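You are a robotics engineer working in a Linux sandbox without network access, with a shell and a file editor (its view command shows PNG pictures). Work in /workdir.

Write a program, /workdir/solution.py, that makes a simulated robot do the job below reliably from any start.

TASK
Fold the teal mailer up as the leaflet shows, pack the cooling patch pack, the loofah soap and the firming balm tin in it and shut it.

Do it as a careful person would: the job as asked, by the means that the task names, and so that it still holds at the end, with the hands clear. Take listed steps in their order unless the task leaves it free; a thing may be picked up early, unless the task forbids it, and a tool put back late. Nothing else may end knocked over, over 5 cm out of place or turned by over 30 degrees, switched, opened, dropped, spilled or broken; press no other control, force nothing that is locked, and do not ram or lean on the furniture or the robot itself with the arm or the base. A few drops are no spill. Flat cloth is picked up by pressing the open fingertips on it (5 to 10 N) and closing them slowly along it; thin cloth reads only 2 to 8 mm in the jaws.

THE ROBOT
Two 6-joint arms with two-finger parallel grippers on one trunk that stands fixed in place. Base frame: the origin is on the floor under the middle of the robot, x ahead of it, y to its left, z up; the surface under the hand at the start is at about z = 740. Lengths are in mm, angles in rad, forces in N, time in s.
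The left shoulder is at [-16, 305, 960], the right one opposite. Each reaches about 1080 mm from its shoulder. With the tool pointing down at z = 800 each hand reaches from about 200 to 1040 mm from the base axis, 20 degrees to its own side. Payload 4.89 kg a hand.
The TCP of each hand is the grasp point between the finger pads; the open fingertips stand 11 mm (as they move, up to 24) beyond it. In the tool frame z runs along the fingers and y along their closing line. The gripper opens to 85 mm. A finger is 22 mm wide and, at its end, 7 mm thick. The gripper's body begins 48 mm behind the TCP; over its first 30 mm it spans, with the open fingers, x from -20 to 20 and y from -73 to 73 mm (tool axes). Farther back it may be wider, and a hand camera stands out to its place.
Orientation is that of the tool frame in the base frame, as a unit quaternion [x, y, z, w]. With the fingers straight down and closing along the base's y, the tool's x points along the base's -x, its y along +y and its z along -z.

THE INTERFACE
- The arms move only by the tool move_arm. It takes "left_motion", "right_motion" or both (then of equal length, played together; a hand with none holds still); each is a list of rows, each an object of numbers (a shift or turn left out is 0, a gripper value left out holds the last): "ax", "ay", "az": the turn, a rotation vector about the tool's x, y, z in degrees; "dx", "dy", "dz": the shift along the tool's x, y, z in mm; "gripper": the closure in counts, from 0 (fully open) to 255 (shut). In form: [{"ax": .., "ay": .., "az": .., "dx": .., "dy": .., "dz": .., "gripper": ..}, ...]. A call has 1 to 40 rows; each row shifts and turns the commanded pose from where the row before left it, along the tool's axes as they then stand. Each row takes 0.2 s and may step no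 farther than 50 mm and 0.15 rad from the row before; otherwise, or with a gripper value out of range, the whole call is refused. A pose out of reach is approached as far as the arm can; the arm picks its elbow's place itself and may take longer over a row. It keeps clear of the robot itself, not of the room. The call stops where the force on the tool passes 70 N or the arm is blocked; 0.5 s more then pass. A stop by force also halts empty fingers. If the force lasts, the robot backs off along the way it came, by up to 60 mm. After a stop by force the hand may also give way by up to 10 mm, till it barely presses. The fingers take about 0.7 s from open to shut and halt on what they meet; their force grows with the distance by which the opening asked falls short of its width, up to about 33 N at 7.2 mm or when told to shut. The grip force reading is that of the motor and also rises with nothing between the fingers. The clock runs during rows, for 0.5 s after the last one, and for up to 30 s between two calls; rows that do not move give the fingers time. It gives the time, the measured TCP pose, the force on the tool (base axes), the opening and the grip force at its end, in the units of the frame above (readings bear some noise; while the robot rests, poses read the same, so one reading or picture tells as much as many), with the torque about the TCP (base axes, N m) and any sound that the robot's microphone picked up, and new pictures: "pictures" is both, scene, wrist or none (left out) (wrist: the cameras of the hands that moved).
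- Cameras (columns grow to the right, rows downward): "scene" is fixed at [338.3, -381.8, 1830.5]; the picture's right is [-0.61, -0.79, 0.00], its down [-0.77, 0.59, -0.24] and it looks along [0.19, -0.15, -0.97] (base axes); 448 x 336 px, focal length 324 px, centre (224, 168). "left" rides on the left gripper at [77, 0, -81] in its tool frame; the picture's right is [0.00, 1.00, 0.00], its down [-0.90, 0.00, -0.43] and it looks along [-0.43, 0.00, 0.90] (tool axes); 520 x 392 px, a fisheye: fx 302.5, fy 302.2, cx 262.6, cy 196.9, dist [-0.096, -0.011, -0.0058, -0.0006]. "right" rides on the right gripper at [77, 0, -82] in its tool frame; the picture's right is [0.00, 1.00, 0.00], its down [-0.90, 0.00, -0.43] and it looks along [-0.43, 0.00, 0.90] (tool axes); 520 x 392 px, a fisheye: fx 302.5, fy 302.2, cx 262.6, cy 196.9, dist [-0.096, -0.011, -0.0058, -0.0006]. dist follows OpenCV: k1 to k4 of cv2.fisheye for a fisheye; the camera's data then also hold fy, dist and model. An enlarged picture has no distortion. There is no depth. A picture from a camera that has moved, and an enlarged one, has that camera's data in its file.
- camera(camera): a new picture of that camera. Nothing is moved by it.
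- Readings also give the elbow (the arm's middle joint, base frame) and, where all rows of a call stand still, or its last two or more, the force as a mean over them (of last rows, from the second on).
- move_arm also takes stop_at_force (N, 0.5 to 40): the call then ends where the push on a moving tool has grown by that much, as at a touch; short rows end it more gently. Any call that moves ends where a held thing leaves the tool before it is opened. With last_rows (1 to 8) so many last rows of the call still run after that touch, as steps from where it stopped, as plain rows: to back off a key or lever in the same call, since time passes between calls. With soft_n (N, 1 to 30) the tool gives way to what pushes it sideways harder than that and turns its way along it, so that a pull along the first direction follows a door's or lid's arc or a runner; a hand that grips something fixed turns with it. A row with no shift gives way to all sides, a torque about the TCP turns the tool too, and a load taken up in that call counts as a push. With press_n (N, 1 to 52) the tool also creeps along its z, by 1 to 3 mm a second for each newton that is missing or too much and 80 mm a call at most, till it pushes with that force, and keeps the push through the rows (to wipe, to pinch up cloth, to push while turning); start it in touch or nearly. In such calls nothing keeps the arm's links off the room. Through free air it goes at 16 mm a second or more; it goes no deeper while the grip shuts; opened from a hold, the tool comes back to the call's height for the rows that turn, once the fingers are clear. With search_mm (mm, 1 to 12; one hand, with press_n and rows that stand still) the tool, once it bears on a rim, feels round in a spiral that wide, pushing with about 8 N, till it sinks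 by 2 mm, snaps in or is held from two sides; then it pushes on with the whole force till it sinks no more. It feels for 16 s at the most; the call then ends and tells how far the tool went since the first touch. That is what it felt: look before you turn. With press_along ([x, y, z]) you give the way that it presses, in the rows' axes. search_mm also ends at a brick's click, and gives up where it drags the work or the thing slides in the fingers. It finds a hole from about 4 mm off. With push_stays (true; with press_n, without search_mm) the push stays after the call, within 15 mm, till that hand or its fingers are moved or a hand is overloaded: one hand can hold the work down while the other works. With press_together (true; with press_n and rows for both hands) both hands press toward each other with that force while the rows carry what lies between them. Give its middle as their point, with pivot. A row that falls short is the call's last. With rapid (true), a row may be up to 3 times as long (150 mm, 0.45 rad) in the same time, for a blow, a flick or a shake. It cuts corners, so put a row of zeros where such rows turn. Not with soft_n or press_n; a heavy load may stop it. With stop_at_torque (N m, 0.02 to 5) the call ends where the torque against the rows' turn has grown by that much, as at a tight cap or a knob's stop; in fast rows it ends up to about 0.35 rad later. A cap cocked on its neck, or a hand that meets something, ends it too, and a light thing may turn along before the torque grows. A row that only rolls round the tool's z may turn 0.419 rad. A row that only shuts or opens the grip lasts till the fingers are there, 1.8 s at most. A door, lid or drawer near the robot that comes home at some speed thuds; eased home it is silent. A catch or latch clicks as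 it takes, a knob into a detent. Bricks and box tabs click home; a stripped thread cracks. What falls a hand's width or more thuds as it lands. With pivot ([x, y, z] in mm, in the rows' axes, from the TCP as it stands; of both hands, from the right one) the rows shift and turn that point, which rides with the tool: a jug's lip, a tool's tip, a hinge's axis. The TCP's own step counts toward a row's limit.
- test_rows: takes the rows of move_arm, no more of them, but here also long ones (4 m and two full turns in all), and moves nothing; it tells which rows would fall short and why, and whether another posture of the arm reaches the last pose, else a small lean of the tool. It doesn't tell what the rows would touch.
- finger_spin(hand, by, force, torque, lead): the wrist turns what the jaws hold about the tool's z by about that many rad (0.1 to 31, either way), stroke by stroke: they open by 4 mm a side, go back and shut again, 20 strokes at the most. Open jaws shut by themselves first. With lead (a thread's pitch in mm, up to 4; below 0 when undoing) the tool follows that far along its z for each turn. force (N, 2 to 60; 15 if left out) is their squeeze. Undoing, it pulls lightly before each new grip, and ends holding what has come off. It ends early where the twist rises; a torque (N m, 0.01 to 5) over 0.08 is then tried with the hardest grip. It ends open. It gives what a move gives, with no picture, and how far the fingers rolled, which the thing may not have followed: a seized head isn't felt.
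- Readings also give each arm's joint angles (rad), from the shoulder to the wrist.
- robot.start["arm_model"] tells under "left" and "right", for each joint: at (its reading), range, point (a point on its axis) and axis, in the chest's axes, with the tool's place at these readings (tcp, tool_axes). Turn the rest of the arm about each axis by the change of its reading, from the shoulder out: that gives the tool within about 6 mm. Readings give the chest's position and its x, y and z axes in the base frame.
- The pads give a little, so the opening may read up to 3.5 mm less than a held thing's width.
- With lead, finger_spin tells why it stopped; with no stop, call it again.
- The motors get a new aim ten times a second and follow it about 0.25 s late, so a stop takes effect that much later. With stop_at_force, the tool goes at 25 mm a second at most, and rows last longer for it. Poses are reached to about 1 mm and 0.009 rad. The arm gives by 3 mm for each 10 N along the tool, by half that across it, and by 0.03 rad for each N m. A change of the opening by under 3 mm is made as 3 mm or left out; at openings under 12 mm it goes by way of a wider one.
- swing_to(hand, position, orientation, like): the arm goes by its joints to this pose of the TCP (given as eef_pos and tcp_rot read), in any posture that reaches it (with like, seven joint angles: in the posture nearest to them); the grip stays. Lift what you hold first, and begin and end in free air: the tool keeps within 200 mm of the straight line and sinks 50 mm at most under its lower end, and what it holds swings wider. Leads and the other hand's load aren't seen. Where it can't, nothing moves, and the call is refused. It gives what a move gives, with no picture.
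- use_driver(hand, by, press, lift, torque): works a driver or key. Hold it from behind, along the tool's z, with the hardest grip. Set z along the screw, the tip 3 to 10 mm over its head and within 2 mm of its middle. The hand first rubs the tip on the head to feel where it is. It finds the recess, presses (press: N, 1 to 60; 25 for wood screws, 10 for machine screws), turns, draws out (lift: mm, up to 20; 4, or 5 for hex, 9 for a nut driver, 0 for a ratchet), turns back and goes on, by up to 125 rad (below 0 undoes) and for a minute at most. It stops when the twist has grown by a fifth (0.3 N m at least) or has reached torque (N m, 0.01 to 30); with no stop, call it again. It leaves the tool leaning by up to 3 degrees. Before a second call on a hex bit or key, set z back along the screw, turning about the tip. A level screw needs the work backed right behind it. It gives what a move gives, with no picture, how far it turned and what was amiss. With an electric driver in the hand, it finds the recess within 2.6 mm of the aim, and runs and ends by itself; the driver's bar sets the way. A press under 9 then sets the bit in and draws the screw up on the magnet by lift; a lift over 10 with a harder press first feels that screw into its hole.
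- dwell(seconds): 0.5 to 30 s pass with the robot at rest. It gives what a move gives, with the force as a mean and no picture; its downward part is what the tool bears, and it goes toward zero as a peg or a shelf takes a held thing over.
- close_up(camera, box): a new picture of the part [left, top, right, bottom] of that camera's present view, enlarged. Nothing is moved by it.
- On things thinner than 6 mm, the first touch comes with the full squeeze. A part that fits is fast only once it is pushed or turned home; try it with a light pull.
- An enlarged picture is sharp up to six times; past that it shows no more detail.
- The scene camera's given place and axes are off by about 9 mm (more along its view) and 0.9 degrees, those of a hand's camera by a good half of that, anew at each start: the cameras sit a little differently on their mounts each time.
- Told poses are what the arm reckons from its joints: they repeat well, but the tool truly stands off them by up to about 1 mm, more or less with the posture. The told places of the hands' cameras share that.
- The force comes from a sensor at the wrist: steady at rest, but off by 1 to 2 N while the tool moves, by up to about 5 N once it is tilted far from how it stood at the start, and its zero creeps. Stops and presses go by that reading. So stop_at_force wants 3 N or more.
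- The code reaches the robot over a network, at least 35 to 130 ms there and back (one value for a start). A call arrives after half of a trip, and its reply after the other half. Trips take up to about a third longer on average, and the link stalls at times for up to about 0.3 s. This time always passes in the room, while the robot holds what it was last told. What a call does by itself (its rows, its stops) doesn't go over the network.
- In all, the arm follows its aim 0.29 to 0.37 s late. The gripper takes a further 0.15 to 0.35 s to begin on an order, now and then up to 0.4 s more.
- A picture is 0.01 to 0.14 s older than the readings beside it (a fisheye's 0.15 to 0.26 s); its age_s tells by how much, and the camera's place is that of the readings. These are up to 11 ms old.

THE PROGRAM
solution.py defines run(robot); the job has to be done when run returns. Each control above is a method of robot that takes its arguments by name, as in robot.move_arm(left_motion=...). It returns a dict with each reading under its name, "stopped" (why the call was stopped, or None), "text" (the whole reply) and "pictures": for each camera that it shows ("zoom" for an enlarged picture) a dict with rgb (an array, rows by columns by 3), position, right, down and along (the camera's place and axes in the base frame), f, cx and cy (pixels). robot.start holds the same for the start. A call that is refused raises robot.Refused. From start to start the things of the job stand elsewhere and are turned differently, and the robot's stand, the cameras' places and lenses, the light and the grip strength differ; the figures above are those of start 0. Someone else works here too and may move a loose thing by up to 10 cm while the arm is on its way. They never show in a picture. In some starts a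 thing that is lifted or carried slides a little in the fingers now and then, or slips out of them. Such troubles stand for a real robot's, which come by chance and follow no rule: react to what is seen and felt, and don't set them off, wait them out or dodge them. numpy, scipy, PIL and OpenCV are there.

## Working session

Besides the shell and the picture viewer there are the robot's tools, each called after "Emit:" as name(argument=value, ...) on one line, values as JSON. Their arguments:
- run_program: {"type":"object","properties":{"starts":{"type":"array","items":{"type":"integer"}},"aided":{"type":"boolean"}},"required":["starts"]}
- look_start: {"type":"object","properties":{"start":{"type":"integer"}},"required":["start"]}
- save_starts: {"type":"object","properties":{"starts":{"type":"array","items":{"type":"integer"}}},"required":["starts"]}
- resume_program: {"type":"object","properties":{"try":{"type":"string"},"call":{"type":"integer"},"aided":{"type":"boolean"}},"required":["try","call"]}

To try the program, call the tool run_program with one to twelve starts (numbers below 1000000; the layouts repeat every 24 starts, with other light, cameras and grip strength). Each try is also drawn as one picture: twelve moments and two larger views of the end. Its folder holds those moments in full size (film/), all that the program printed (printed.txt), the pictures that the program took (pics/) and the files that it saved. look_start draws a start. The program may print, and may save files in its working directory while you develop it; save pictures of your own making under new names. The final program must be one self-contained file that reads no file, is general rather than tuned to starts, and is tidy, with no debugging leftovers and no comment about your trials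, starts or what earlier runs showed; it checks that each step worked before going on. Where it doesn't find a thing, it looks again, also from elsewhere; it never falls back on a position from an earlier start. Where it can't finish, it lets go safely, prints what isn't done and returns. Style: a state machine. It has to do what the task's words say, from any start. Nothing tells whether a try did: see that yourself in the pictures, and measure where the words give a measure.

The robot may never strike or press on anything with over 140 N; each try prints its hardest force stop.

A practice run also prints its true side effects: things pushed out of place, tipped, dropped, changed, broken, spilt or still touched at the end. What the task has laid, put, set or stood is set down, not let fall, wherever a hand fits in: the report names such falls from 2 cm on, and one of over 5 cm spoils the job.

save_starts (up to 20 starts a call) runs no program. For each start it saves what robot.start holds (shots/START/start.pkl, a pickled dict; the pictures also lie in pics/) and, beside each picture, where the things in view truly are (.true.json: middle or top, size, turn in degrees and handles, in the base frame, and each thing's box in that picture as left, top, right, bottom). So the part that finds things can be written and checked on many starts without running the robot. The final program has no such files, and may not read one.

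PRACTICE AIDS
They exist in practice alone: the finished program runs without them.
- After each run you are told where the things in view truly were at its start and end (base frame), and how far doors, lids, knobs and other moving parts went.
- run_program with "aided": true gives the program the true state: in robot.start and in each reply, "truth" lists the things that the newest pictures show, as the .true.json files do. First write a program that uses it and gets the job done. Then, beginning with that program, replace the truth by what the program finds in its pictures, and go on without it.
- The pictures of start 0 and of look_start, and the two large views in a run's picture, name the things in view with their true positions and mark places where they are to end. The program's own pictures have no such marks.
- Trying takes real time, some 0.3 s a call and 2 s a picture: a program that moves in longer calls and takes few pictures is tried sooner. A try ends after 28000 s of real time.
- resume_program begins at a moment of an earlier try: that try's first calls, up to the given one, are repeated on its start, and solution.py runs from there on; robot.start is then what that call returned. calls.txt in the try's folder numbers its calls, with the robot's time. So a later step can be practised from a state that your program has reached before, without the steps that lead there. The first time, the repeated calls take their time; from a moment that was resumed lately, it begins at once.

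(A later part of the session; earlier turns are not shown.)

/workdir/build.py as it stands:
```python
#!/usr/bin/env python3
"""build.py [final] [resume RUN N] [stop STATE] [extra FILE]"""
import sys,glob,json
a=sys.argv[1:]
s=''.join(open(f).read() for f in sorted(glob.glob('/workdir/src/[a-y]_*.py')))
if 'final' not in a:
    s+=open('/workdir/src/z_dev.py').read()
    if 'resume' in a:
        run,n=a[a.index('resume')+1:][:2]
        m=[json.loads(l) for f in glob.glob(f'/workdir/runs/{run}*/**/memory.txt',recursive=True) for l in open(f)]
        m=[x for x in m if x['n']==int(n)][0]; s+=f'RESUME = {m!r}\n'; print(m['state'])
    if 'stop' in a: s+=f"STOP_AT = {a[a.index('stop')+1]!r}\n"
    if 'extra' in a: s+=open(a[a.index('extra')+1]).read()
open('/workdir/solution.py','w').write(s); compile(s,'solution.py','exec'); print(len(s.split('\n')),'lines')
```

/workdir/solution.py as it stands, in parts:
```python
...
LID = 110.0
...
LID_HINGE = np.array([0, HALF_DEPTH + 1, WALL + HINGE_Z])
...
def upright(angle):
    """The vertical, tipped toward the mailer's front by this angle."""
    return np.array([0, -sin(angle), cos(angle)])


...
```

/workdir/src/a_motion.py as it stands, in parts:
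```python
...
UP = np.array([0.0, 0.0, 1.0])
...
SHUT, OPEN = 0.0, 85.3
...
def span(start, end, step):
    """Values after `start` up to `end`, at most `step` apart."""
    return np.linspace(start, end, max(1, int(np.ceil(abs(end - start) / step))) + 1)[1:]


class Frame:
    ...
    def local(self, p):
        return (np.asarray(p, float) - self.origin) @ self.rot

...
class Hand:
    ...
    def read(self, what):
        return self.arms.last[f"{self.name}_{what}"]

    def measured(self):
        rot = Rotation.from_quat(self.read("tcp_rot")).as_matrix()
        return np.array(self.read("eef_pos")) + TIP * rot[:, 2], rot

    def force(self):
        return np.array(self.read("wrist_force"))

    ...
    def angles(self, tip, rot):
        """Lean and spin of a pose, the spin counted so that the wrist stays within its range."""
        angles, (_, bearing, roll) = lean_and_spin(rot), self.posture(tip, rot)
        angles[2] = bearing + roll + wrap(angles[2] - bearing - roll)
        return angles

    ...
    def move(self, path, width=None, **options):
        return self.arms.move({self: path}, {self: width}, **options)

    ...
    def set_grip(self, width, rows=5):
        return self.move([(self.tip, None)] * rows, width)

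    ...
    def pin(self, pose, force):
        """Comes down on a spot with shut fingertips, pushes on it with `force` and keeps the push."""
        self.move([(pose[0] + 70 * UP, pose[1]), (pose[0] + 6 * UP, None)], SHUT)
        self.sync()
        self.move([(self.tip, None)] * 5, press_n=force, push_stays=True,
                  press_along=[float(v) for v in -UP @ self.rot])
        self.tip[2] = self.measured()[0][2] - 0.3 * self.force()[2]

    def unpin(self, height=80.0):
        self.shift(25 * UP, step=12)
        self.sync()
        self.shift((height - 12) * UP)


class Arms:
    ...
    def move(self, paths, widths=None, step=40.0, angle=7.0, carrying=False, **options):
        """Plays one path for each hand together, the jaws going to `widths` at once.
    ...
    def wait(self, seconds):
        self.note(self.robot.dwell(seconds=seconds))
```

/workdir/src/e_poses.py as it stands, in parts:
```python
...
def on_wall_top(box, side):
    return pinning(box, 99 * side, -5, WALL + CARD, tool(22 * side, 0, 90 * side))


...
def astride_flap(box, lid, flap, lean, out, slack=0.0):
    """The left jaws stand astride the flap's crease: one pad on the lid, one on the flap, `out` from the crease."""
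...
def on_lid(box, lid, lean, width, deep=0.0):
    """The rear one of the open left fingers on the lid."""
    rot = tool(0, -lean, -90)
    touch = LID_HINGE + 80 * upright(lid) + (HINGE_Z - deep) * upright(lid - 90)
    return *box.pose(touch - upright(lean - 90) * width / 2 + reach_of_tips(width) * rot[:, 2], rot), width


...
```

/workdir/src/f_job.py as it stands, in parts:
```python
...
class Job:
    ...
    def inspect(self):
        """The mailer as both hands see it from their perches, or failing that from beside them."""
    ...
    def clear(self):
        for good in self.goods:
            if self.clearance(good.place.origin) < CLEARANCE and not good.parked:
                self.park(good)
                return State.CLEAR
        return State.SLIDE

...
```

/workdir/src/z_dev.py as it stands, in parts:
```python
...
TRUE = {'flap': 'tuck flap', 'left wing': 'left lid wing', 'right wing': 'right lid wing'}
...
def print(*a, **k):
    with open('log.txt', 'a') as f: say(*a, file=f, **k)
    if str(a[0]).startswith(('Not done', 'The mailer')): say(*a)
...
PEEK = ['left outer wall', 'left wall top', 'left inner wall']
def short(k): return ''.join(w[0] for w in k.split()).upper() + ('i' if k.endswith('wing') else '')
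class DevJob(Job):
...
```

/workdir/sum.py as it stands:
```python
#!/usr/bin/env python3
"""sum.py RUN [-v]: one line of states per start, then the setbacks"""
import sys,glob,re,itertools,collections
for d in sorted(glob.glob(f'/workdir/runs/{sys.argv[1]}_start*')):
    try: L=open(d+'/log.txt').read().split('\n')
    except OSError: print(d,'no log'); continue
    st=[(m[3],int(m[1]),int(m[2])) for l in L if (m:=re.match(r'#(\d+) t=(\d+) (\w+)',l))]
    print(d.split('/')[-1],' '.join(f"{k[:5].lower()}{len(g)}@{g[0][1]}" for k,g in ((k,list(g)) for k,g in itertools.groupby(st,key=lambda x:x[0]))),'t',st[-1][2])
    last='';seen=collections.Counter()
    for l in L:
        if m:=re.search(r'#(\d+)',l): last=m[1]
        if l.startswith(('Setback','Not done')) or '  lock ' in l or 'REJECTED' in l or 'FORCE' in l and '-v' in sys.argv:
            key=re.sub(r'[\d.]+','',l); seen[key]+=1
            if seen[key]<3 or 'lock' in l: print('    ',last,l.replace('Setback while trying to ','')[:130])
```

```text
truly, at the end (base frame, mm): teal mailer right wall top middle [533.0, -167.0, 803.0], turned to 80.1 degrees (shut 90.0, open 0.0); teal mailer left wall top middle [536.0, 13.0, 802.0], turned to 93.7 degrees (shut 90.0, open 0.0); teal mailer left lid wing middle [537.0, 4.0, 778.0], turned to 91.7 degrees (shut 90.0, open 0.0); teal mailer right lid wing middle [534.0, -159.0, 778.0], turned to 90.0 degrees (shut 90.0, open 0.0); teal mailer left outer wall middle [536.0, 16.0, 772.0], turned to 89.6 degrees (shut 90.0, open 0.0); teal mailer right inner wall middle [533.0, -163.0, 774.0], turned to 99.1 degrees (shut 90.0, open 0.0); teal mailer right outer wall middle [533.0, -171.0, 772.0], turned to 89.6 degrees (shut 90.0, open 0.0); teal mailer left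 inner wall middle [536.0, 9.0, 772.0], turned to 85.6 degrees (shut 90.0, open 0.0); teal mailer lid middle [535.0, -77.0, 800.0], turned to 91.5 degrees (shut 90.0, open 0.0); teal mailer front wall middle [478.0, -76.0, 772.0], turned to 89.3 degrees (shut 90.0, open 0.0); teal mailer tuck flap middle [481.0, -76.0, 771.0], turned to 88.1 degrees (shut 90.0, open 0.0); teal mailer back wall middle [591.0, -78.0, 772.0], turned to 90.9 degrees (shut 90.0, open 0.0); wiring chart middle [866.0, -170.0, 873.0], turned 90.0 degrees
truly, parts that move: teal mailer front wall turns from 90 (shut) to 0 (open) degrees: 0 at the start, -3.3 to 142.3 on the way, 89.3 at the end; teal mailer back wall turns from 90 (shut) to 0 (open) degrees: -0 at the start, -0.4 to 141.7 on the way, 90.9 at the end; teal mailer right outer wall turns from 90 (shut) to 0 (open) degrees: -0 at the start, -0 to 90.4 on the way, 89.6 at the end; teal mailer left outer wall turns from 90 (shut) to 0 (open) degrees: -0 at the start, -0 to 90.4 on the way, 89.6 at the end; teal mailer right front ear turns from 90 (shut) to 0 (open) degrees: -0 at the start, -16.6 to 141 on the way, 89.5 at the end; teal mailer left front ear turns from 90 (shut) to 0 (open) degrees: -0 at the start, -16.6 to 137.9 on the way, 89.5 at the end; teal mailer right back ear turns from 90 (shut) to 0 (open) degrees: 0 at the start, -11.8 to 139 on the way, 89.5 at the end; teal mailer right wall top turns from 90 (shut) to 0 (open) degrees: 0 at the start, -0.5 to 81.1 on the way, 80.1 at the end
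The mailer is folded, packed and shut.

start 43: the program ran to its end; ended at 808 s after 343 calls; force stops 1, the hardest at 76 N; side effects: none; picture: runs/056_start43/film.png
truly, at the start (base frame, mm): teal mailer middle [512.0, -515.0, 741.0], turned -66.0 degrees; cooling patch pack middle [452.0, -87.0, 749.0], turned -67.0 degrees; teal mailer inside top [515.0, -514.0, 743.0], turned -66.0 degrees; loofah soap middle [468.0, -189.0, 750.0], turned -172.0 degrees; firming balm tin middle [450.0, -908.0, 749.0], turned 109.0 degrees; teal mailer right front ear middle [479.0, -655.0, 741.0], turned to -0.0 degrees (shut 90.0, open 0.0); teal mailer front wall middle [432.0, -550.0, 741.0], turned to 0.0 degrees (shut 90.0, open 0.0); teal mailer right outer wall middle [561.0, -629.0, 741.0], turned to -0.0 degrees (shut 90.0, open 0.0); teal mailer right wall top middle [575.0, -660.0, 741.0], turned to 0.0 degrees (shut 90.0, open 0.0); teal mailer right inner wall middle [588.0, -690.0, 741.0], turned to 0.0 degrees (shut 90.0, open 0.0); teal mailer left front ear middle [387.0, -444.0, 741.0], turned to -0.0 degrees (shut 90.0, open 0.0); teal mailer right back ear middle [636.0, -586.0, 741.0], turned to 0.0 degrees (shut 90.0, open 0.0); teal mailer back wall middle [592.0, -480.0, 741.0], turned to -0.0 degrees (shut 90.0, open 0.0); teal mailer left outer wall middle [462.0, -402.0, 741.0], turned to -0.0 degrees (shut 90.0, open 0.0); teal mailer left wall top middle [448.0, -371.0, 741.0], turned to 0.0 degrees (shut 90.0, open 0.0); teal mailer left inner wall middle [435.0, -340.0, 741.0], turned to 0.0 degrees (shut 90.0, open 0.0)
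truly, at the end (base frame, mm): teal mailer right wall top middle [536.0, -168.0, 802.0], turned to 93.6 degrees (shut 90.0, open 0.0); teal mailer left wall top middle [538.0, 12.0, 803.0], turned to 89.1 degrees (shut 90.0, open 0.0); teal mailer right lid wing middle [537.0, -160.0, 778.0], turned to 91.2 degrees (shut 90.0, open 0.0); teal mailer left lid wing middle [538.0, 4.0, 778.0], turned to 89.7 degrees (shut 90.0, open 0.0); teal mailer right outer wall middle [536.0, -172.0, 772.0], turned to 89.6 degrees (shut 90.0, open 0.0); teal mailer left outer wall middle [538.0, 16.0, 772.0], turned to 89.5 degrees (shut 90.0, open 0.0); teal mailer left inner wall middle [537.0, 8.0, 773.0], turned to 90.2 degrees (shut 90.0, open 0.0); teal mailer right inner wall middle [536.0, -164.0, 772.0], turned to 85.7 degrees (shut 90.0, open 0.0); teal mailer lid middle [537.0, -78.0, 800.0], turned to 91.5 degrees (shut 90.0, open 0.0); teal mailer front wall middle [480.0, -77.0, 772.0], turned to 89.3 degrees (shut 90.0, open 0.0); teal mailer tuck flap middle [483.0, -77.0, 771.0], turned to 88.1 degrees (shut 90.0, open 0.0); teal mailer back wall middle [593.0, -79.0, 772.0], turned to 90.9 degrees (shut 90.0, open 0.0); wiring chart middle [866.0, -170.0, 873.0], turned 90.0 degrees
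truly, parts that move: teal mailer right front ear turns from 90 (shut) to 0 (open) degrees: -0 at the start, -14 to 138.9 on the way, 89.5 at the end; teal mailer front wall turns from 90 (shut) to 0 (open) degrees: 0 at the start, -3.2 to 141.6 on the way, 89.3 at the end; teal mailer right outer wall turns from 90 (shut) to 0 (open) degrees: -0 at the start, -0 to 90.4 on the way, 89.6 at the end; teal mailer right wall top turns from 90 (shut) to 0 (open) degrees: 0 at the start, -0.5 to 93.7 on the way, 93.6 at the end; teal mailer right inner wall turns from 90 (shut) to 0 (open) degrees: 0 at the start, 0 to 115 on the way, 85.7 at the end; teal mailer left front ear turns from 90 (shut) to 0 (open) degrees: -0 at the start, -14 to 134.7 on the way, 89.5 at the end; teal mailer right back ear turns from 90 (shut) to 0 (open) degrees: 0 at the start, -13.9 to 140.2 on the way, 89.5 at the end; teal mailer back wall turns from 90 (shut) to 0 (open) degrees: -0 at the start, -0.4 to 142.7 on the way, 90.9 at the end
The mailer is folded, packed and shut.

start 47: the program ran to its end; ended at 788 s after 341 calls; force stops 0; side effects: none; picture: runs/056_start47/film.png
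truly, at the start (base frame, mm): teal mailer middle [568.0, -593.0, 741.0], turned 99.0 degrees; cooling patch pack middle [432.0, -248.0, 749.0], turned -3.0 degrees; teal mailer inside top [564.0, -594.0, 743.0], turned 99.0 degrees; loofah soap middle [525.0, -97.0, 750.0], turned 15.0 degrees; firming balm tin middle [482.0, -847.0, 749.0], turned 26.0 degrees; teal mailer right back ear middle [466.0, -492.0, 741.0], turned to 0.0 degrees (shut 90.0, open 0.0); teal mailer right lid wing middle [381.0, -516.0, 741.0], turned to 0.0 degrees (shut 90.0, open 0.0); teal mailer right wall top middle [544.0, -437.0, 741.0], turned to 0.0 degrees (shut 90.0, open 0.0); teal mailer right inner wall middle [539.0, -404.0, 741.0], turned to 0.0 degrees (shut 90.0, open 0.0); teal mailer right outer wall middle [549.0, -471.0, 741.0], turned to -0.0 degrees (shut 90.0, open 0.0); teal mailer lid middle [397.0, -619.0, 741.0], turned to -0.0 degrees (shut 90.0, open 0.0); teal mailer back wall middle [481.0, -606.0, 741.0], turned to -0.0 degrees (shut 90.0, open 0.0); teal mailer tuck flap middle [316.0, -631.0, 741.0], turned to -0.0 degrees (shut 90.0, open 0.0); teal mailer right front ear middle [635.0, -467.0, 741.0], turned to -0.0 degrees (shut 90.0, open 0.0); teal mailer left lid wing middle [412.0, -722.0, 741.0], turned to 0.0 degrees (shut 90.0, open 0.0); teal mailer front wall middle [653.0, -581.0, 741.0], turned to 0.0 degrees (shut 90.0, open 0.0)
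truly, at the end (base frame, mm): teal mailer right wall top middle [534.0, -170.0, 803.0], turned to 80.3 degrees (shut 90.0, open 0.0); teal mailer left wall top middle [536.0, 11.0, 802.0], turned to 93.7 degrees (shut 90.0, open 0.0); teal mailer right lid wing middle [535.0, -162.0, 778.0], turned to 89.1 degrees (shut 90.0, open 0.0); teal mailer left lid wing middle [537.0, 3.0, 778.0], turned to 89.5 degrees (shut 90.0, open 0.0); teal mailer right inner wall middle [534.0, -166.0, 774.0], turned to 98.9 degrees (shut 90.0, open 0.0); teal mailer right outer wall middle [534.0, -173.0, 772.0], turned to 89.6 degrees (shut 90.0, open 0.0); teal mailer left outer wall middle [536.0, 14.0, 772.0], turned to 89.6 degrees (shut 90.0, open 0.0); teal mailer left inner wall middle [536.0, 7.0, 772.0], turned to 85.7 degrees (shut 90.0, open 0.0); teal mailer lid middle [536.0, -79.0, 800.0], turned to 91.4 degrees (shut 90.0, open 0.0); teal mailer front wall middle [478.0, -79.0, 772.0], turned to 89.3 degrees (shut 90.0, open 0.0); teal mailer tuck flap middle [481.0, -79.0, 771.0], turned to 88.2 degrees (shut 90.0, open 0.0); teal mailer back wall middle [591.0, -80.0, 772.0], turned to 91.0 degrees (shut 90.0, open 0.0); wiring chart middle [866.0, -170.0, 873.0], turned 90.0 degrees
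truly, parts that move: teal mailer right back ear turns from 90 (shut) to 0 (open) degrees: 0 at the start, -17.7 to 138.4 on the way, 89.5 at the end; teal mailer right lid wing turns from 90 (shut) to 0 (open) degrees: 0 at the start, -1.6 to 159.4 on the way, 89.1 at the end; teal mailer right wall top turns from 90 (shut) to 0 (open) degrees: 0 at the start, -0.5 to 80.4 on the way, 80.3 at the end; teal mailer right inner wall turns from 90 (shut) to 0 (open) degrees: 0 at the start, 0 to 113.3 on the way, 98.9 at the end; teal mailer right outer wall turns from 90 (shut) to 0 (open) degrees: -0 at the start, -0 to 90.4 on the way, 89.6 at the end; teal mailer lid turns from 90 (shut) to 0 (open) degrees: -0 at the start, -9.7 to 91.4 on the way, 91.4 at the end; teal mailer back wall turns from 90 (shut) to 0 (open) degrees: -0 at the start, -0.3 to 144.1 on the way, 91 at the end; teal mailer tuck flap turns from 90 (shut) to 0 (open) degrees: -0 at the start, -0 to 99.9 on the way, 88.2 at the end
The mailer is folded, packed and shut.

start 51: the program ran to its end; ended at 878 s after 379 calls; force stops 0; side effects: none; picture: runs/056_start51/film.png
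truly, at the start (base frame, mm): teal mailer middle [766.0, -60.0, 741.0], turned -154.0 degrees; cooling patch pack middle [610.0, 188.0, 749.0], turned -83.0 degrees; teal mailer inside top [768.0, -64.0, 743.0], turned -154.0 degrees; loofah soap middle [520.0, 115.0, 750.0], turned 171.0 degrees; firming balm tin middle [1009.0, -318.0, 749.0], turned 73.0 degrees; teal mailer right lid wing middle [750.0, -262.0, 741.0], turned to 0.0 degrees (shut 90.0, open 0.0); teal mailer right back ear middle [701.0, -188.0, 741.0], turned to 0.0 degrees (shut 90.0, open 0.0); teal mailer right wall top middle [625.0, -131.0, 741.0], turned to 0.0 degrees (shut 90.0, open 0.0); teal mailer right inner wall middle [595.0, -145.0, 741.0], turned to 0.0 degrees (shut 90.0, open 0.0); teal mailer right outer wall middle [655.0, -115.0, 741.0], turned to -0.0 degrees (shut 90.0, open 0.0); teal mailer lid middle [843.0, -214.0, 741.0], turned to -0.0 degrees (shut 90.0, open 0.0); teal mailer back wall middle [805.0, -138.0, 741.0], turned to -0.0 degrees (shut 90.0, open 0.0); teal mailer tuck flap middle [879.0, -288.0, 741.0], turned to -0.0 degrees (shut 90.0, open 0.0); teal mailer right front ear middle [625.0, -35.0, 741.0], turned to -0.0 degrees (shut 90.0, open 0.0); teal mailer front wall middle [727.0, 17.0, 741.0], turned to 0.0 degrees (shut 90.0, open 0.0); teal mailer left lid wing middle [937.0, -168.0, 741.0], turned to 0.0 degrees (shut 90.0, open 0.0)
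truly, at the end (base frame, mm): teal mailer right wall top middle [699.0, -156.0, 802.0], turned to 93.0 degrees (shut 90.0, open 0.0); teal mailer left wall top middle [634.0, 12.0, 802.0], turned to 93.7 degrees (shut 90.0, open 0.0); teal mailer right lid wing middle [698.0, -147.0, 779.0], turned to 91.4 degrees (shut 90.0, open 0.0); teal mailer left lid wing middle [639.0, 6.0, 779.0], turned to 89.0 degrees (shut 90.0, open 0.0); teal mailer right outer wall middle [701.0, -159.0, 772.0], turned to 89.6 degrees (shut 90.0, open 0.0); teal mailer right inner wall middle [698.0, -152.0, 772.0], turned to 86.3 degrees (shut 90.0, open 0.0); teal mailer left outer wall middle [633.0, 15.0, 772.0], turned to 89.6 degrees (shut 90.0, open 0.0); teal mailer left inner wall middle [636.0, 9.0, 772.0], turned to 85.7 degrees (shut 90.0, open 0.0); teal mailer lid middle [668.0, -71.0, 801.0], turned to 91.5 degrees (shut 90.0, open 0.0); teal mailer tuck flap middle [617.0, -91.0, 773.0], turned to 88.0 degrees (shut 90.0, open 0.0); teal mailer front wall middle [614.0, -92.0, 772.0], turned to 89.3 degrees (shut 90.0, open 0.0); teal mailer back wall middle [720.0, -51.0, 772.0], turned to 89.9 degrees (shut 90.0, open 0.0); wiring chart middle [803.0, 351.0, 873.0], turned 135.0 degrees
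truly, parts that move: teal mailer right lid wing turns from 90 (shut) to 0 (open) degrees: 0 at the start, -2.1 to 162.1 on the way, 91.4 at the end; teal mailer right back ear turns from 90 (shut) to 0 (open) degrees: 0 at the start, -13.7 to 138.4 on the way, 89.5 at the end; teal mailer right wall top turns from 90 (shut) to 0 (open) degrees: 0 at the start, -0.5 to 93.1 on the way, 93 at the end; teal mailer right inner wall turns from 90 (shut) to 0 (open) degrees: 0 at the start, 0 to 114.7 on the way, 86.3 at the end; teal mailer right outer wall turns from 90 (shut) to 0 (open) degrees: -0 at the start, -0 to 90.4 on the way, 89.6 at the end; teal mailer lid turns from 90 (shut) to 0 (open) degrees: -0 at the start, -10.2 to 91.5 on the way, 91.5 at the end; teal mailer back wall turns from 90 (shut) to 0 (open) degrees: -0 at the start, -0.6 to 142.6 on the way, 89.9 at the end; teal mailer tuck flap turns from 90 (shut) to 0 (open) degrees: -0 at the start, -0 to 100.4 on the way, 88 at the end
The mailer is folded, packed and shut.
```

```bash
cd /workdir; ./sum.py 056 -v | cut -c1-190
```

```text
056_start25 surve1@0 clear3@12 slide4@34 lift_2@65 front2@81 back_2@93 drag2@108 ears3@118 sides3@150 pack7@216 wings3@290 flap2@317 lid3@332 t 846
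     20 clear the way for the blank: stopped in row 7 (left hand): the held thing left the tool; the commanded pose is now the measured on
     179   lock True 9 9 9 9
     205   lock True 10 10**
     226 pack the goods: stopped in row 2 (right hand): the held thing left the tool; the commanded pose is now the measured one
056_start29 surve1@0 clear4@12 slide2@45 lift_2@61 front2@77 back_2@89 drag2@104 ears3@114 sides3@146 pack7@207 wings3@284 flap2@311 lid2@326 t 724
     168   lock True 9 9
     196   lock True 20 9 9**
     220 pack the goods: stopped in row 4 (right hand): the held thing left the tool; the commanded pose is now the measured one
056_start30 surve1@0 clear3@12 slide6@32 lift_2@71 front2@87 back_2@99 drag2@114 ears3@124 sides3@156 pack6@214 wings3@273 flap2@300 lid2@315 t 748
     178   lock True 9 9
     203   lock True 9 10**
056_start31 surve1@0 clear5@12 slide4@56 lift_2@86 front2@102 back_2@114 drag2@129 ears3@139 sides3@171 pack6@235 wings3@297 flap2@324 lid2@339 t 801
     21 clear the way for the blank: the firming balm tin slipped from the jaws
     28 clear the way for the blank: the fingers met something on their way round the cooling patch pack
     199   lock True 9 9 9 9
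     224   lock True 9 10**
056_start34 surve1@0 clear2@12 slide4@22 lift_2@51 front2@67 back_2@79 drag2@94 ears3@104 sides3@136 pack6@197 wings3@257 flap2@284 lid3@299 t 744
     158   lock True 9 10
     183   lock True 19 10** 10**
056_start35 surve1@0 clear4@12 slide6@42 lift_2@81 front2@97 back_2@109 drag2@124 ears3@134 sides3@166 pack6@224 wings3@283 flap2@310 lid2@325 t 774
     24 clear the way for the blank: the loofah soap doesn't sit square in the jaws
     187   lock True 9 9
     213   lock True 9 9**
056_start36 surve1@0 clear2@12 slide4@23 lift_2@55 front2@71 back_2@83 drag2@98 ears3@108 sides3@140 pack6@199 wings3@259 flap2@286 lid2@301 t 734
     162   lock True 9 9
     188   lock True 9 10**
056_start37 surve1@0 clear4@12 slide6@44 lift_2@84 front2@100 back_2@112 drag2@127 ears3@137 sides3@169 pack6@227 wings3@286 flap2@313 lid2@328 t 792
     19 clear the way for the blank: stopped in row 6 (right hand): the held thing left the tool; the commanded pose is now the measured o
     190   lock True 9 9
     216   lock True 9 10**
056_start40 surve1@0 clear3@12 slide6@32 lift_2@71 front2@87 back_2@99 drag2@114 ears3@124 sides3@156 pack6@221 wings3@282 flap2@309 lid3@324 t 824
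     184   lock True 9 9 9 9
     210   lock True 9 10**
056_start43 surve1@0 clear3@12 slide5@32 lift_2@67 front2@83 back_2@95 drag2@110 ears3@120 sides3@152 pack6@213 wings3@272 flap2@299 lid3@314 t 805
     43 slide the blank to the table's edge: stopped in row 38 (right hand): the force on the tool passed its limit at 76 N (the readings 
     173   lock True 9 10
     202   lock True 21 9 9**
056_start47 surve1@0 clear3@12 slide7@32 lift_2@81 front2@97 back_2@109 drag2@124 ears3@134 sides3@166 pack6@225 wings3@284 flap2@311 lid2@326 t 785
     188   lock True 9 9
     214   lock True 9 10**
056_start51 surve1@0 clear3@12 slide6@34 lift_2@75 front2@91 back_2@103 drag2@118 ears3@128 sides3@160 pack6@220 wings3@280 flap2@307 lid5@322 t 875
     181   lock True 9 9
     205   lock True 20 9** 10**
```

```bash
cd /workdir && sed -n 1,200p runs/056_start43/log.txt | grep -n "SLIDE" -A2 | head -24 | cut -c1-200; for s in 51 25 34 40 43; do echo == $s; sed -n '/ LID$/,$p' runs/056_start$s/log.txt | cut -c1-170; done
```

```text
20:#32 t=67 SLIDE
21-  #34 see at [ 511.7 -514.3] -66.0 n=205 0.97 err [-0.8  0. ] -0.0
22:#38 t=84 SLIDE
23-  #40 see at [ 420. -388.] -90.9 n=211 0.96 err [-1. -0.] 0.1
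24-   #43 STOP stopped in row 38 (right hand): the force on the tool passed its limit at 76 N (the readings are from after th
--
26:#46 t=105 SLIDE
27-  #48 see at [ 404.8 -163.2] -91.7 n=211 0.98 err [-0.7 -2.2] 0.3
28:#52 t=118 SLIDE
29-  #54 see at [405.3 -51.8] -96.3 n=176 0.99 err [-1.1 -0.9] -0.3
30:#58 t=131 SLIDE
31-  #60 see at [391.  -35.7] -90.4 n=172 0.98 err [-1.3  0. ] 0.6
32-  #67 see at [391.5 -36. ] -90.6 n=579 0.99 err [-1.   0.5] 0.4
== 51
#322 t=759 LID
#334 t=793 LID
  #337 see at [665.7 -71.2] -69.7 n=278 0.78 err [-1.2 -0.9] 0.3 L54/53 F48/49 LWi90/88 RWi96/94
#348 t=822 LID
  #351 see at [666.1 -71. ] -69.8 n=283 0.79 err [-1.6 -1.5] 0.2 L55/53 F48/49 LWi92/88 RWi98/94
#362 t=848 LID
  #365 see at [664.5 -70.9] -68.7 n=293 0.82 err [-1.6 -1. ] 0.3 L55/54 F61/62 LWi93/88 RWi100/94
#376 t=875 LID
  #379 see at [666.3 -70.4] -68.5 n=238 0.75 err [-1.7 -0. ] 0.5 L90/92 F90/88 LWi93/89 RWi100/91
The mailer is folded, packed and shut.
cpu 16
== 25
#332 t=785 LID
#344 t=818 LID
  #347 see at [687.3  52.3] -68.2 n=278 0.79 err [-0.5 -0.5] -0.2 L54/52 F48/50 LWi91/88 RWi93/91
#358 t=846 LID
  #361 see at [688.3  53.5] -68.1 n=233 0.76 err [-1.3  0.8] -0.1 L90/91 F90/88 LWi91/89 RWi93/91
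The mailer is folded, packed and shut.
cpu 13
== 34
#299 t=684 LID
#311 t=716 LID
  #314 see at [693.1  52.2] -69.3 n=269 0.76 err [-0.5 -0.7] -0.3 L54/52 F49/50 LWi93/88 RWi95/91
#325 t=744 LID
  #328 see at [694.3  52.6] -69.3 n=247 0.78 err [-0.4  0.5] -0.3 L90/91 F90/89 LWi93/89 RWi95/89
The mailer is folded, packed and shut.
cpu 13
== 40
#324 t=763 LID
#336 t=797 LID
  #339 see at [534.5 -77.1] -91.2 n=258 0.73 err [0.1 0.5] -0.2 L54/52 F51/51 LWi94/92 RWi95/92
#350 t=824 LID
  #353 see at [534.9 -77. ] -91.1 n=250 0.81 err [-0.  -0.1] -0.1 L90/92 F90/88 LWi94/92 RWi95/90
The mailer is folded, packed and shut.
cpu 14
== 43
#314 t=745 LID
#326 t=779 LID
  #329 see at [536.4 -76.9] -90.6 n=282 0.78 err [-1.1  0.3] 0.4 L54/52 F49/50 LWi90/90 RWi95/91
#340 t=805 LID
  #343 see at [537.1 -76.3] -90.7 n=255 0.81 err [-1.7  0.1] 0.3 L90/92 F90/88 LWi90/90 RWi95/91
The mailer is folded, packed and shut.
cpu 13
```

```bash
cd /workdir && cat src/d_slide.py; sed -n 36,48p runs/056_start43/calls.txt; ls runs/056_start43/pics | head -30 | tr '\n' ' '
```

```text
# ---------------------------------------------------------------- sliding the blank
FRICTION_MIDDLE, FRICTION_RADIUS = 55j, 140.0
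# Hollow corners of the outline: where a fingertip sits, the way it comes in, the ways it can push (degrees).
NOOKS = [(153.3 - 65.8j, 135, (95, 115, 135, 155, 175)), (153.3 + 65.8j, 225, (185, 205, 225, 245, 265)),
         (124 + 124j, 190, (160, 180, 200, 220, 240)), (90 + 234j, 215, (185, 200, 220, 240))]
NOOKS += [(-seat.conjugate(), 180 - entry, tuple(180 - way for way in ways)) for seat, entry, ways in NOOKS]
STROKE = np.concatenate([np.arange(0.0, 40, 5), np.arange(40.0, 361, 10)])


def heading(degrees):
    return np.exp(1j * np.radians(degrees))


def flat(p):
    return complex(p[0], p[1])


def solid(c, height):
    return np.array([c.real, c.imag, TABLE_Z + height])


def gap_to_blank(places, gaps=cv2.distanceTransform(1 - flat_blank(4.0, 321), cv2.DIST_L2, 5) * 4.0):
    """Distance from places in the mailer's frame to the flat blank."""
    column, row = (np.clip(np.round(v / 4.0 + 160), 0, 320).astype(int) for v in (places.real, places.imag))
    return gaps[row, column]


class Slider:
    """Plans fingertip pushes on the flat blank. Places in the table's plane are complex numbers."""

    def __init__(self, arms, obstacles, goal):
        self.arms, self.table, self.goal, self.obstacles = arms, arms.table, goal, [flat(p) for p in obstacles]
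        self.strokes = [(seat, entry, way) for seat, entry, ways in NOOKS for way in ways]
        self.seats = np.array([[seat] for seat, _, _ in self.strokes])
        ways = heading(np.array([[way] for _, _, way in self.strokes]))
        spin = ((self.seats - FRICTION_MIDDLE).conjugate() * ways).imag / FRICTION_RADIUS ** 2 + 1e-9
        pivot = FRICTION_MIDDLE + 1j * ways / spin
        self.turns = np.exp(1j * np.sign(spin) * STROKE / np.abs(self.seats - pivot))
        self.shifts = pivot * (1 - self.turns)
        self.hull = cv2.convexHull(np.vstack(list(OUTLINES.values())).astype(np.float32))[:, 0] @ np.array([1, 1j])

    def in_table(self, c):
        return (c - flat(self.table.origin)) * heading(-self.table.yaw)

    def trouble(self, place, facing):
        """How far the blank in these poses is into the back of the table, toward an edge or into a thing."""
        deepest = self.in_table(place[..., None] + facing[..., None] * self.hull).imag.max(-1)
        middle = self.in_table(place + facing * FRICTION_MIDDLE)
        out = [deepest - FREE_DEPTH + 10, 90 - middle.imag, 110 - middle.real]
        return np.array(out + [65 - gap_to_blank((p - place) / facing) for p in self.obstacles]).clip(0)

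    def in_reach(self, hand, finger):
        """Whether the hand gets there with its forearm clear of the stands and its wrist clear of both shoulders."""
        away = finger - flat(hand.axis)
        reach = np.abs(away).clip(OFFSET + 1)
        ahead = np.sqrt(reach ** 2 - OFFSET ** 2)
        forearm = flat(hand.axis) + away * (ahead - LINK) / (ahead + 1j * hand.side * OFFSET)
        return ((reach > 345) & (reach < 930) & (self.in_table(forearm).imag < FREE_DEPTH - 20)
                & (np.abs(finger - flat(self.arms.on(-hand.side).axis)) > 420))

    def successors(self, place, facing):
        places, facings = place + facing * self.shifts, facing * self.turns
        trouble = self.trouble(places, facings)
        fine = (trouble <= trouble[:, :, :1] + 2).all(0)
        finger = places + facings * self.seats
        on_table = self.in_table(finger)
        fine &= (on_table.imag > 25) & (on_table.imag < FREE_DEPTH - 45) & (on_table.real > 35)
        for p in self.obstacles:
            fine &= np.abs(finger - p) > 90
        by_hand = np.logical_and.accumulate([fine & self.in_reach(hand, finger) for hand in self.arms.both], axis=2)
        by_hand[:, :, 0] = False
        return places, facings, by_hand.any(0)

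    def miss(self, place, facing):
        """How far off the goal a pose is; the place along the table's edge matters least."""
        off = (place - flat(self.goal.origin)) * heading(-self.goal.yaw)
        turned = np.angle(facing / heading(self.goal.yaw), deg=True)
        return np.sqrt((np.abs(off.real) - 12).clip(0) ** 2 * 0.25 + off.imag ** 2 + (2.5 * turned) ** 2)

    def plan(self, now, near):
        """The first push of the shortest series that brings the blank near the goal: (stroke, steps) or None."""
        beam = [(flat(now.origin), heading(now.yaw), None)]
        best = (self.miss(*beam[0][:2]) - 1, None)
        for depth in range(7):
            found = []
            for place, facing, first in beam:
                places, facings, fine = self.successors(place, facing)
                miss = self.miss(places, facings)
                found += [(miss[k, n], places[k, n], facings[k, n], first or (k, n)) for k, n in np.argwhere(fine)]
            found.sort(key=lambda node: node[0])
            if found and found[0][0] + 3 * depth < best[0]:
                best = (found[0][0] + 3 * depth, found[0][3])
            if not found or found[0][0] < near:
                break
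            cells, grain = {}, np.clip(found[0][0] / 3, 6, 35)
            for _, place, facing, first in found:
                cell = round(place.real / grain), round(place.imag / grain), round(np.angle(facing) * 175 / grain)
                cells.setdefault(cell, (place, facing, first))
                if len(cells) == 80:
                    break
            beam = list(cells.values())
        return best[1]

    def finger_path(self, now, stroke, steps):
        """Where the fingertip comes down, its way from the nook on, and the blank's heading along that way."""
        seat, entry, _ = self.strokes[stroke]
        place, facing = flat(now.origin), heading(now.yaw)
        way = place + facing * (self.shifts[stroke, :steps + 1] + self.turns[stroke, :steps + 1] * seat)
        yaws = now.yaw + np.degrees(np.unwrap(np.angle(self.turns[stroke, :steps + 1])))
        return place + facing * (seat - 22 * heading(entry)), way, yaws
36 75.7 s move_arm
37 82.1 s move_arm
38 83.7 s move_arm
39 85.9 s move_arm
40 86.0 s camera
41 89.0 s move_arm
42 91.4 s move_arm
43 99.5 s move_arm
44 101.7 s move_arm
45 103.3 s move_arm
46 105.1 s move_arm
47 107.2 s move_arm
48 107.3 s camera
000_left.json 000_left.png 000_right.json 000_right.png 000_scene.json 000_scene.png 001_scene.json 001_scene.png 002_left.json 002_left.png 003_right.json 003_right.png 007_right.json 007_right.png 010_right.json 010_right.png 012_right.json 012_right.png 015_right.json 015_right.png 017_right.json 017_right.png 031_right.json 031_right.png 045_right.json 045_right.png 053_right.json 053_right.png 064_right.json 064_right.png 
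```

```bash
cd /workdir && cat > dev/w4.py <<'EOF'
PEEK[:] = ['back wall', 'front wall', 'lid', 'flap', 'left wing', 'right wing']
def pk(tag, h):
    JOB.robot.T.clear(); JOB.robot.camera(camera='scene'); JOB.robot.camera(camera='right'); T = dict(JOB.robot.T)
    print(JOB.robot.n, tag, JOB.box.local(h.measured()[0]), JOB.box.local(h.tip), f"w{h.read('grip_width'):.0f}/{h.width:.0f}", h.force() @ JOB.box.rot, ' '.join(f"{short(k)}{T[TRUE.get(k, k)]['now']:.0f}" for k in PEEK if TRUE.get(k, k) in T),
          JOB.box.local(T['teal mailer tuck flap' if 0 else 'tuck flap']['centre']) if 'tuck flap' in T else '')
def lid(self):
    box, left = self.inspect(), self.left
    now = box.angles["lid"] + box.angles["back wall"] - 90
    self.right.pin(on_wall_top(box, 1), 30); pk('pin', left)
    above = astride_flap(box, now, 25, now / 3, 38, 25)
    left.move([(above[0] + 45 * UP, *above[1:]), above]); pk('above', left)
    left.move([astride_flap(box, now, a, now / 3, 38, np.interp(a, (25, 90, 105), (25, 8, 0))) for a in span(25, 105, 8)], step=8); pk('bent', left)
    a0 = now
    for a1 in (30, 50, 58, 66):
        print(left.move([astride_flap(box, a, np.interp(a, (0, 50, 66), (105, 112, 108)), a / 3, 35) for a in span(a0, a1, 4)], step=6, stop_at_force=20)); a0 = a1; pk(f'a{a1}', left)
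    for p in [on_lid(box, 68, 15, 62), on_lid(box, 76, 5, 68), on_lid(box, 84, 2, 68), on_lid(box, 90, 0, 68), on_lid(box, 91, 0, 68, 2)]:
        print(left.move([p], step=6, stop_at_force=20)); pk('on', left)
    self.arms.wait(3); pk('held', left)
    left.set_grip(OPEN); pk('open', left)
    left.unpin(); pk('up', left)
    self.right.unpin(); pk('end', left)
    raise SystemExit
DevJob.lid = lid
EOF
./build.py resume 056_start51 322 extra dev/w4.py
```

```text
LID
1777 lines
```

Emit:
resume_program(try="056_start51", call=322, aided=true)

```text
start 51: the program ran to its end; ended at 803 s after 54 calls; force stops 0; side effects: none; picture: runs/057_start51/film.png
truly, at the start (base frame, mm): teal mailer middle [766.0, -60.0, 741.0], turned -154.0 degrees; cooling patch pack middle [610.0, 188.0, 749.0], turned -83.0 degrees; teal mailer inside top [768.0, -64.0, 743.0], turned -154.0 degrees; loofah soap middle [520.0, 115.0, 750.0], turned 171.0 degrees; firming balm tin middle [1009.0, -318.0, 749.0], turned 73.0 degrees; teal mailer right lid wing middle [750.0, -262.0, 741.0], turned to 0.0 degrees (shut 90.0, open 0.0); teal mailer right back ear middle [701.0, -188.0, 741.0], turned to 0.0 degrees (shut 90.0, open 0.0); teal mailer right wall top middle [625.0, -131.0, 741.0], turned to 0.0 degrees (shut 90.0, open 0.0); teal mailer right inner wall middle [595.0, -145.0, 741.0], turned to 0.0 degrees (shut 90.0, open 0.0); teal mailer right outer wall middle [655.0, -115.0, 741.0], turned to -0.0 degrees (shut 90.0, open 0.0); teal mailer lid middle [843.0, -214.0, 741.0], turned to -0.0 degrees (shut 90.0, open 0.0); teal mailer back wall middle [805.0, -138.0, 741.0], turned to -0.0 degrees (shut 90.0, open 0.0); teal mailer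 tuck flap middle [879.0, -288.0, 741.0], turned to -0.0 degrees (shut 90.0, open 0.0); teal mailer right front ear middle [625.0, -35.0, 741.0], turned to -0.0 degrees (shut 90.0, open 0.0); teal mailer front wall middle [727.0, 17.0, 741.0], turned to 0.0 degrees (shut 90.0, open 0.0); teal mailer left lid wing middle [937.0, -168.0, 741.0], turned to 0.0 degrees (shut 90.0, open 0.0)
truly, at the end (base frame, mm): teal mailer middle [667.0, -72.0, 741.0], turned -70.0 degrees; cooling patch pack middle [653.0, -19.0, 752.0], turned 16.0 degrees; teal mailer inside top [671.0, -70.0, 743.0], turned -70.0 degrees; loofah soap middle [658.0, -82.0, 753.0], turned -159.0 degrees; firming balm tin middle [715.0, -114.0, 753.0], turned 91.0 degrees; teal mailer right wall top middle [698.0, -156.0, 802.0], turned to 93.0 degrees (shut 90.0, open 0.0); teal mailer lid middle [668.0, -72.0, 800.0], turned to 91.0 degrees (shut 90.0, open 0.0); teal mailer right lid wing middle [696.0, -148.0, 778.0], turned to 91.4 degrees (shut 90.0, open 0.0); teal mailer right outer wall middle [700.0, -160.0, 772.0], turned to 89.6 degrees (shut 90.0, open 0.0); teal mailer right inner wall middle [697.0, -153.0, 772.0], turned to 86.3 degrees (shut 90.0, open 0.0); teal mailer right front ear middle [668.0, -167.0, 771.0], turned to 89.5 degrees (shut 90.0, open 0.0); teal mailer front wall middle [614.0, -91.0, 772.0], turned to 89.2 degrees (shut 90.0, open 0.0); teal mailer tuck flap middle [617.0, -90.0, 771.0], turned to 88.6 degrees (shut 90.0, open 0.0); teal mailer left wall top middle [636.0, 13.0, 802.0], turned to 93.7 degrees (shut 90.0, open 0.0); teal mailer left lid wing middle [640.0, 6.0, 778.0], turned to 89.0 degrees (shut 90.0, open 0.0); teal mailer left inner wall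 middle [638.0, 9.0, 772.0], turned to 85.6 degrees (shut 90.0, open 0.0)
truly, parts that move: teal mailer right lid wing turns from 90 (shut) to 0 (open) degrees: 0 at the start, -2.1 to 162.1 on the way, 91.4 at the end; teal mailer right back ear turns from 90 (shut) to 0 (open) degrees: 0 at the start, -13.7 to 138.4 on the way, 89.5 at the end; teal mailer right wall top turns from 90 (shut) to 0 (open) degrees: 0 at the start, -0.5 to 93.1 on the way, 93 at the end; teal mailer right inner wall turns from 90 (shut) to 0 (open) degrees: 0 at the start, 0 to 114.7 on the way, 86.3 at the end; teal mailer right outer wall turns from 90 (shut) to 0 (open) degrees: -0 at the start, -0 to 90.4 on the way, 89.6 at the end; teal mailer lid turns from 90 (shut) to 0 (open) degrees: -0 at the start, -10.2 to 91 on the way, 91 at the end; teal mailer back wall turns from 90 (shut) to 0 (open) degrees: -0 at the start, -0.6 to 142.6 on the way, 91.2 at the end; teal mailer tuck flap turns from 90 (shut) to 0 (open) degrees: -0 at the start, -0 to 110 on the way, 88.6 at the end
```

```bash
cd /workdir && cat runs/057_start51/log.txt; sed -n 322,350p runs/056_start51/calls.txt | tr '\n' ';'
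```

```text
  #325 see at [665.3 -70.6] -69.8 n=255 0.75 err [-1.9 -1.1] 0.2 F44/45 LWi89/88 RWi95/94
329 pin [-116.4  -22.3  247. ] [-116.4  -21.4  246.5] w85/85 [0.  0.6 0.9] BW89 FW89 L1 F45 LWi88 RWi94 [  1.8  38.5 191. ]
332 above [  0.6  66.1 205.7] [ -0.   66.6 205.5] w41/41 [-0.2  0.4  0. ] BW89 FW90 L1 F45 LWi88 RWi94 [  1.8  38.5 191. ]
335 bent [  0.4  42.  165.2] [  0.   41.9 162.9] w39/39 [-0.1 -0.6  5.1] BW90 FW90 L4 F97 LWi88 RWi94 [  2.   24.5 167. ]
False
338 a30 [  0.6  -3.6 135.6] [ -0.   -2.9 133.9] w36/37 [-0.6 -1.2  4.5] BW91 FW90 L30 F106 LWi88 RWi94 [  1.9 -19.1 136. ]
False
341 a50 [  1.  -19.6 105.6] [ -0.  -18.6 104.2] w40/41 [ 0.7 -1.4  3.4] BW91 FW90 L48 F110 LWi88 RWi94 [  1.1 -35.9 110. ]
False
344 a58 [  1.2 -23.2  94.5] [  0.  -22.5  91.7] w46/45 [-2.  -2.7  4.9] BW91 FW90 L54 F107 LWi88 RWi94 [  1.3 -41.3 100. ]
False
347 a66 [  1.  -24.9  80. ] [ -0.  -24.1  78.6] w50/49 [-3.2 -2.2  3.5] BW91 FW90 L62 F106 LWi88 RWi94 [  1.4 -46.6  85. ]
False
350 on [  1.1 -43.7  80.7] [ -0.  -44.4  79.8] w63/62 [-0.3  3.4  1.5] FW89 L64 F104 LWi88 RWi94 [  2.  -47.9  81. ]
False
353 on [  1.  -52.6  73.7] [ -0.  -52.9  72.4] w68/68 [1.  0.9 2.9] FW89 L73 F102 LWi89 RWi94 [  1.9 -51.1  65. ]
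False
356 on [  1.1 -55.6  64.1] [  0.  -55.6  63.2] w68/68 [-0.4  0.8  2.7] FW89 L82 F97 LWi89 RWi94 [  1.6 -52.   49. ]
False
359 on [  1.2 -56.2  56. ] [ -0.  -56.5  56.1] w68/68 [ 0.3 -0.1  0.5] FW89 L89 F91 LWi89 RWi92 [  1.2 -53.   36. ]
False
362 on [  1.4 -56.2  53.2] [ -0.  -56.5  52.7] w68/68 [-1.2  0.4  2.3] FW89 L91 F89 LWi89 RWi91 [  1.6 -52.   31. ]
365 held [  1.5 -56.3  53.1] [ -0.  -56.5  52.7] w68/68 [-0.9  0.4  1.7] FW89 L91 F89 LWi89 RWi91 [  1.6 -52.   31. ]
368 open [  1.  -55.9  52.5] [ -0.  -56.5  52.7] w85/85 [-0.2  0.1  0.3] FW89 L91 F89 LWi89 RWi91 [  1.6 -52.   31. ]
372 up [  1.  -56.7 144.8] [  1.4 -56.7 145.3] w85/85 [-0.2  0.3 -0.2] BW91 FW89 L91 F89 LWi89 RWi91 [  1.6 -52.   31. ]
376 end [  1.4 -55.8 145. ] [  1.4 -56.7 145.3] w85/85 [-0.2  0.1  0.1] FW89 L91 F89 LWi89 RWi91 [  1.6 -52.   31. ]
cpu 2
322 759.1 s camera;323 761.3 s move_arm;324 763.1 s move_arm;325 766.1 s move_arm;326 768.9 s move_arm;327 778.6 s move_arm;328 780.8 s move_arm;329 784.5 s dwell;330 787.7 s move_arm;331 789.0 s move_arm;332 790.4 s move_arm;333 791.7 s move_arm;334 792.9 s move_arm;335 796.0 s move_arm;336 796.1 s camera;337 796.3 s camera;338 798.5 s move_arm;339 800.3 s move_arm;340 803.4 s move_arm;341 806.2 s move_arm;342 809.8 s move_arm;343 813.4 s dwell;344 816.9 s move_arm;345 818.3 s move_arm;346 819.5 s move_arm;347 820.9 s move_arm;348 822.0 s move_arm;349 824.2 s move_arm;350 824.3 s camera;
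```

```bash
cd /workdir && cat > dev/w5.py <<'EOF'
PEEK[:] = ['back wall', 'front wall', 'lid', 'flap', 'left wing', 'right wing']
def pk(tag, h):
    JOB.robot.T.clear(); JOB.robot.camera(camera='right'); T = dict(JOB.robot.T)
    tip = ''
    if 'lid' in T and 'tuck flap' in T:
        l, f = T['lid']['now'] + 1, T['tuck flap']['now']; tip = (LID_HINGE + LID * upright(l) + 56 * upright(l + f))[1:]
    print(JOB.robot.n, tag, JOB.box.local(h.measured()[0]), JOB.box.local(h.tip), f"w{h.read('grip_width'):.0f}/{h.width:.0f}", h.force() @ JOB.box.rot, ' '.join(f"{short(k)}{T[TRUE.get(k, k)]['now']:.0f}" for k in PEEK if TRUE.get(k, k) in T), 'tip', tip)
def lid(self):
    box, left = self.inspect(), self.left
    now = box.angles["lid"] + box.angles["back wall"] - 90
    self.right.pin(on_wall_top(box, 1), 30)
    above = astride_flap(box, now, 25, now / 3, 38, 25)
    left.move([(above[0] + 45 * UP, *above[1:]), above])
    left.move([astride_flap(box, now, a, now / 3, 38, np.interp(a, (25, 90, 105), (25, 8, 0))) for a in span(25, 105, 8)], step=8); pk('bent', left)
    if VAR == 0:
        print(left.move([astride_flap(box, a, np.interp(a, (0, 50, 66), (105, 112, 108)), a / 3, 35) for a in span(now, 66, 4)], step=6, stop_at_force=20)); pk('a66', left)
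    else:
        print(left.move([astride_flap(box, a, np.interp(a, (0, 50, 64, 71), (105, 118, 118, 110)), a / 3, np.interp(a, (55, 71), (35, 30))) for a in span(now, 71, 4)], step=6, stop_at_force=20)); pk('a71', left)
    print(left.move([on_lid(box, 68 + 4 * VAR, 15, 62), on_lid(box, 76 + 2 * VAR, 5, 68), on_lid(box, 90, 0, 68), on_lid(box, 91, 0, 68, 2)], step=6, stop_at_force=20)); pk('on', left)
    self.arms.wait(3)
    left.set_grip(OPEN)
    left.unpin()
    self.right.unpin(); pk('end', left)
    raise SystemExit
DevJob.lid = lid
EOF
./build.py resume 056_start51 322 extra dev/w5.py; echo "VAR = 0" >> solution.py
```

```text
LID
1779 lines
```

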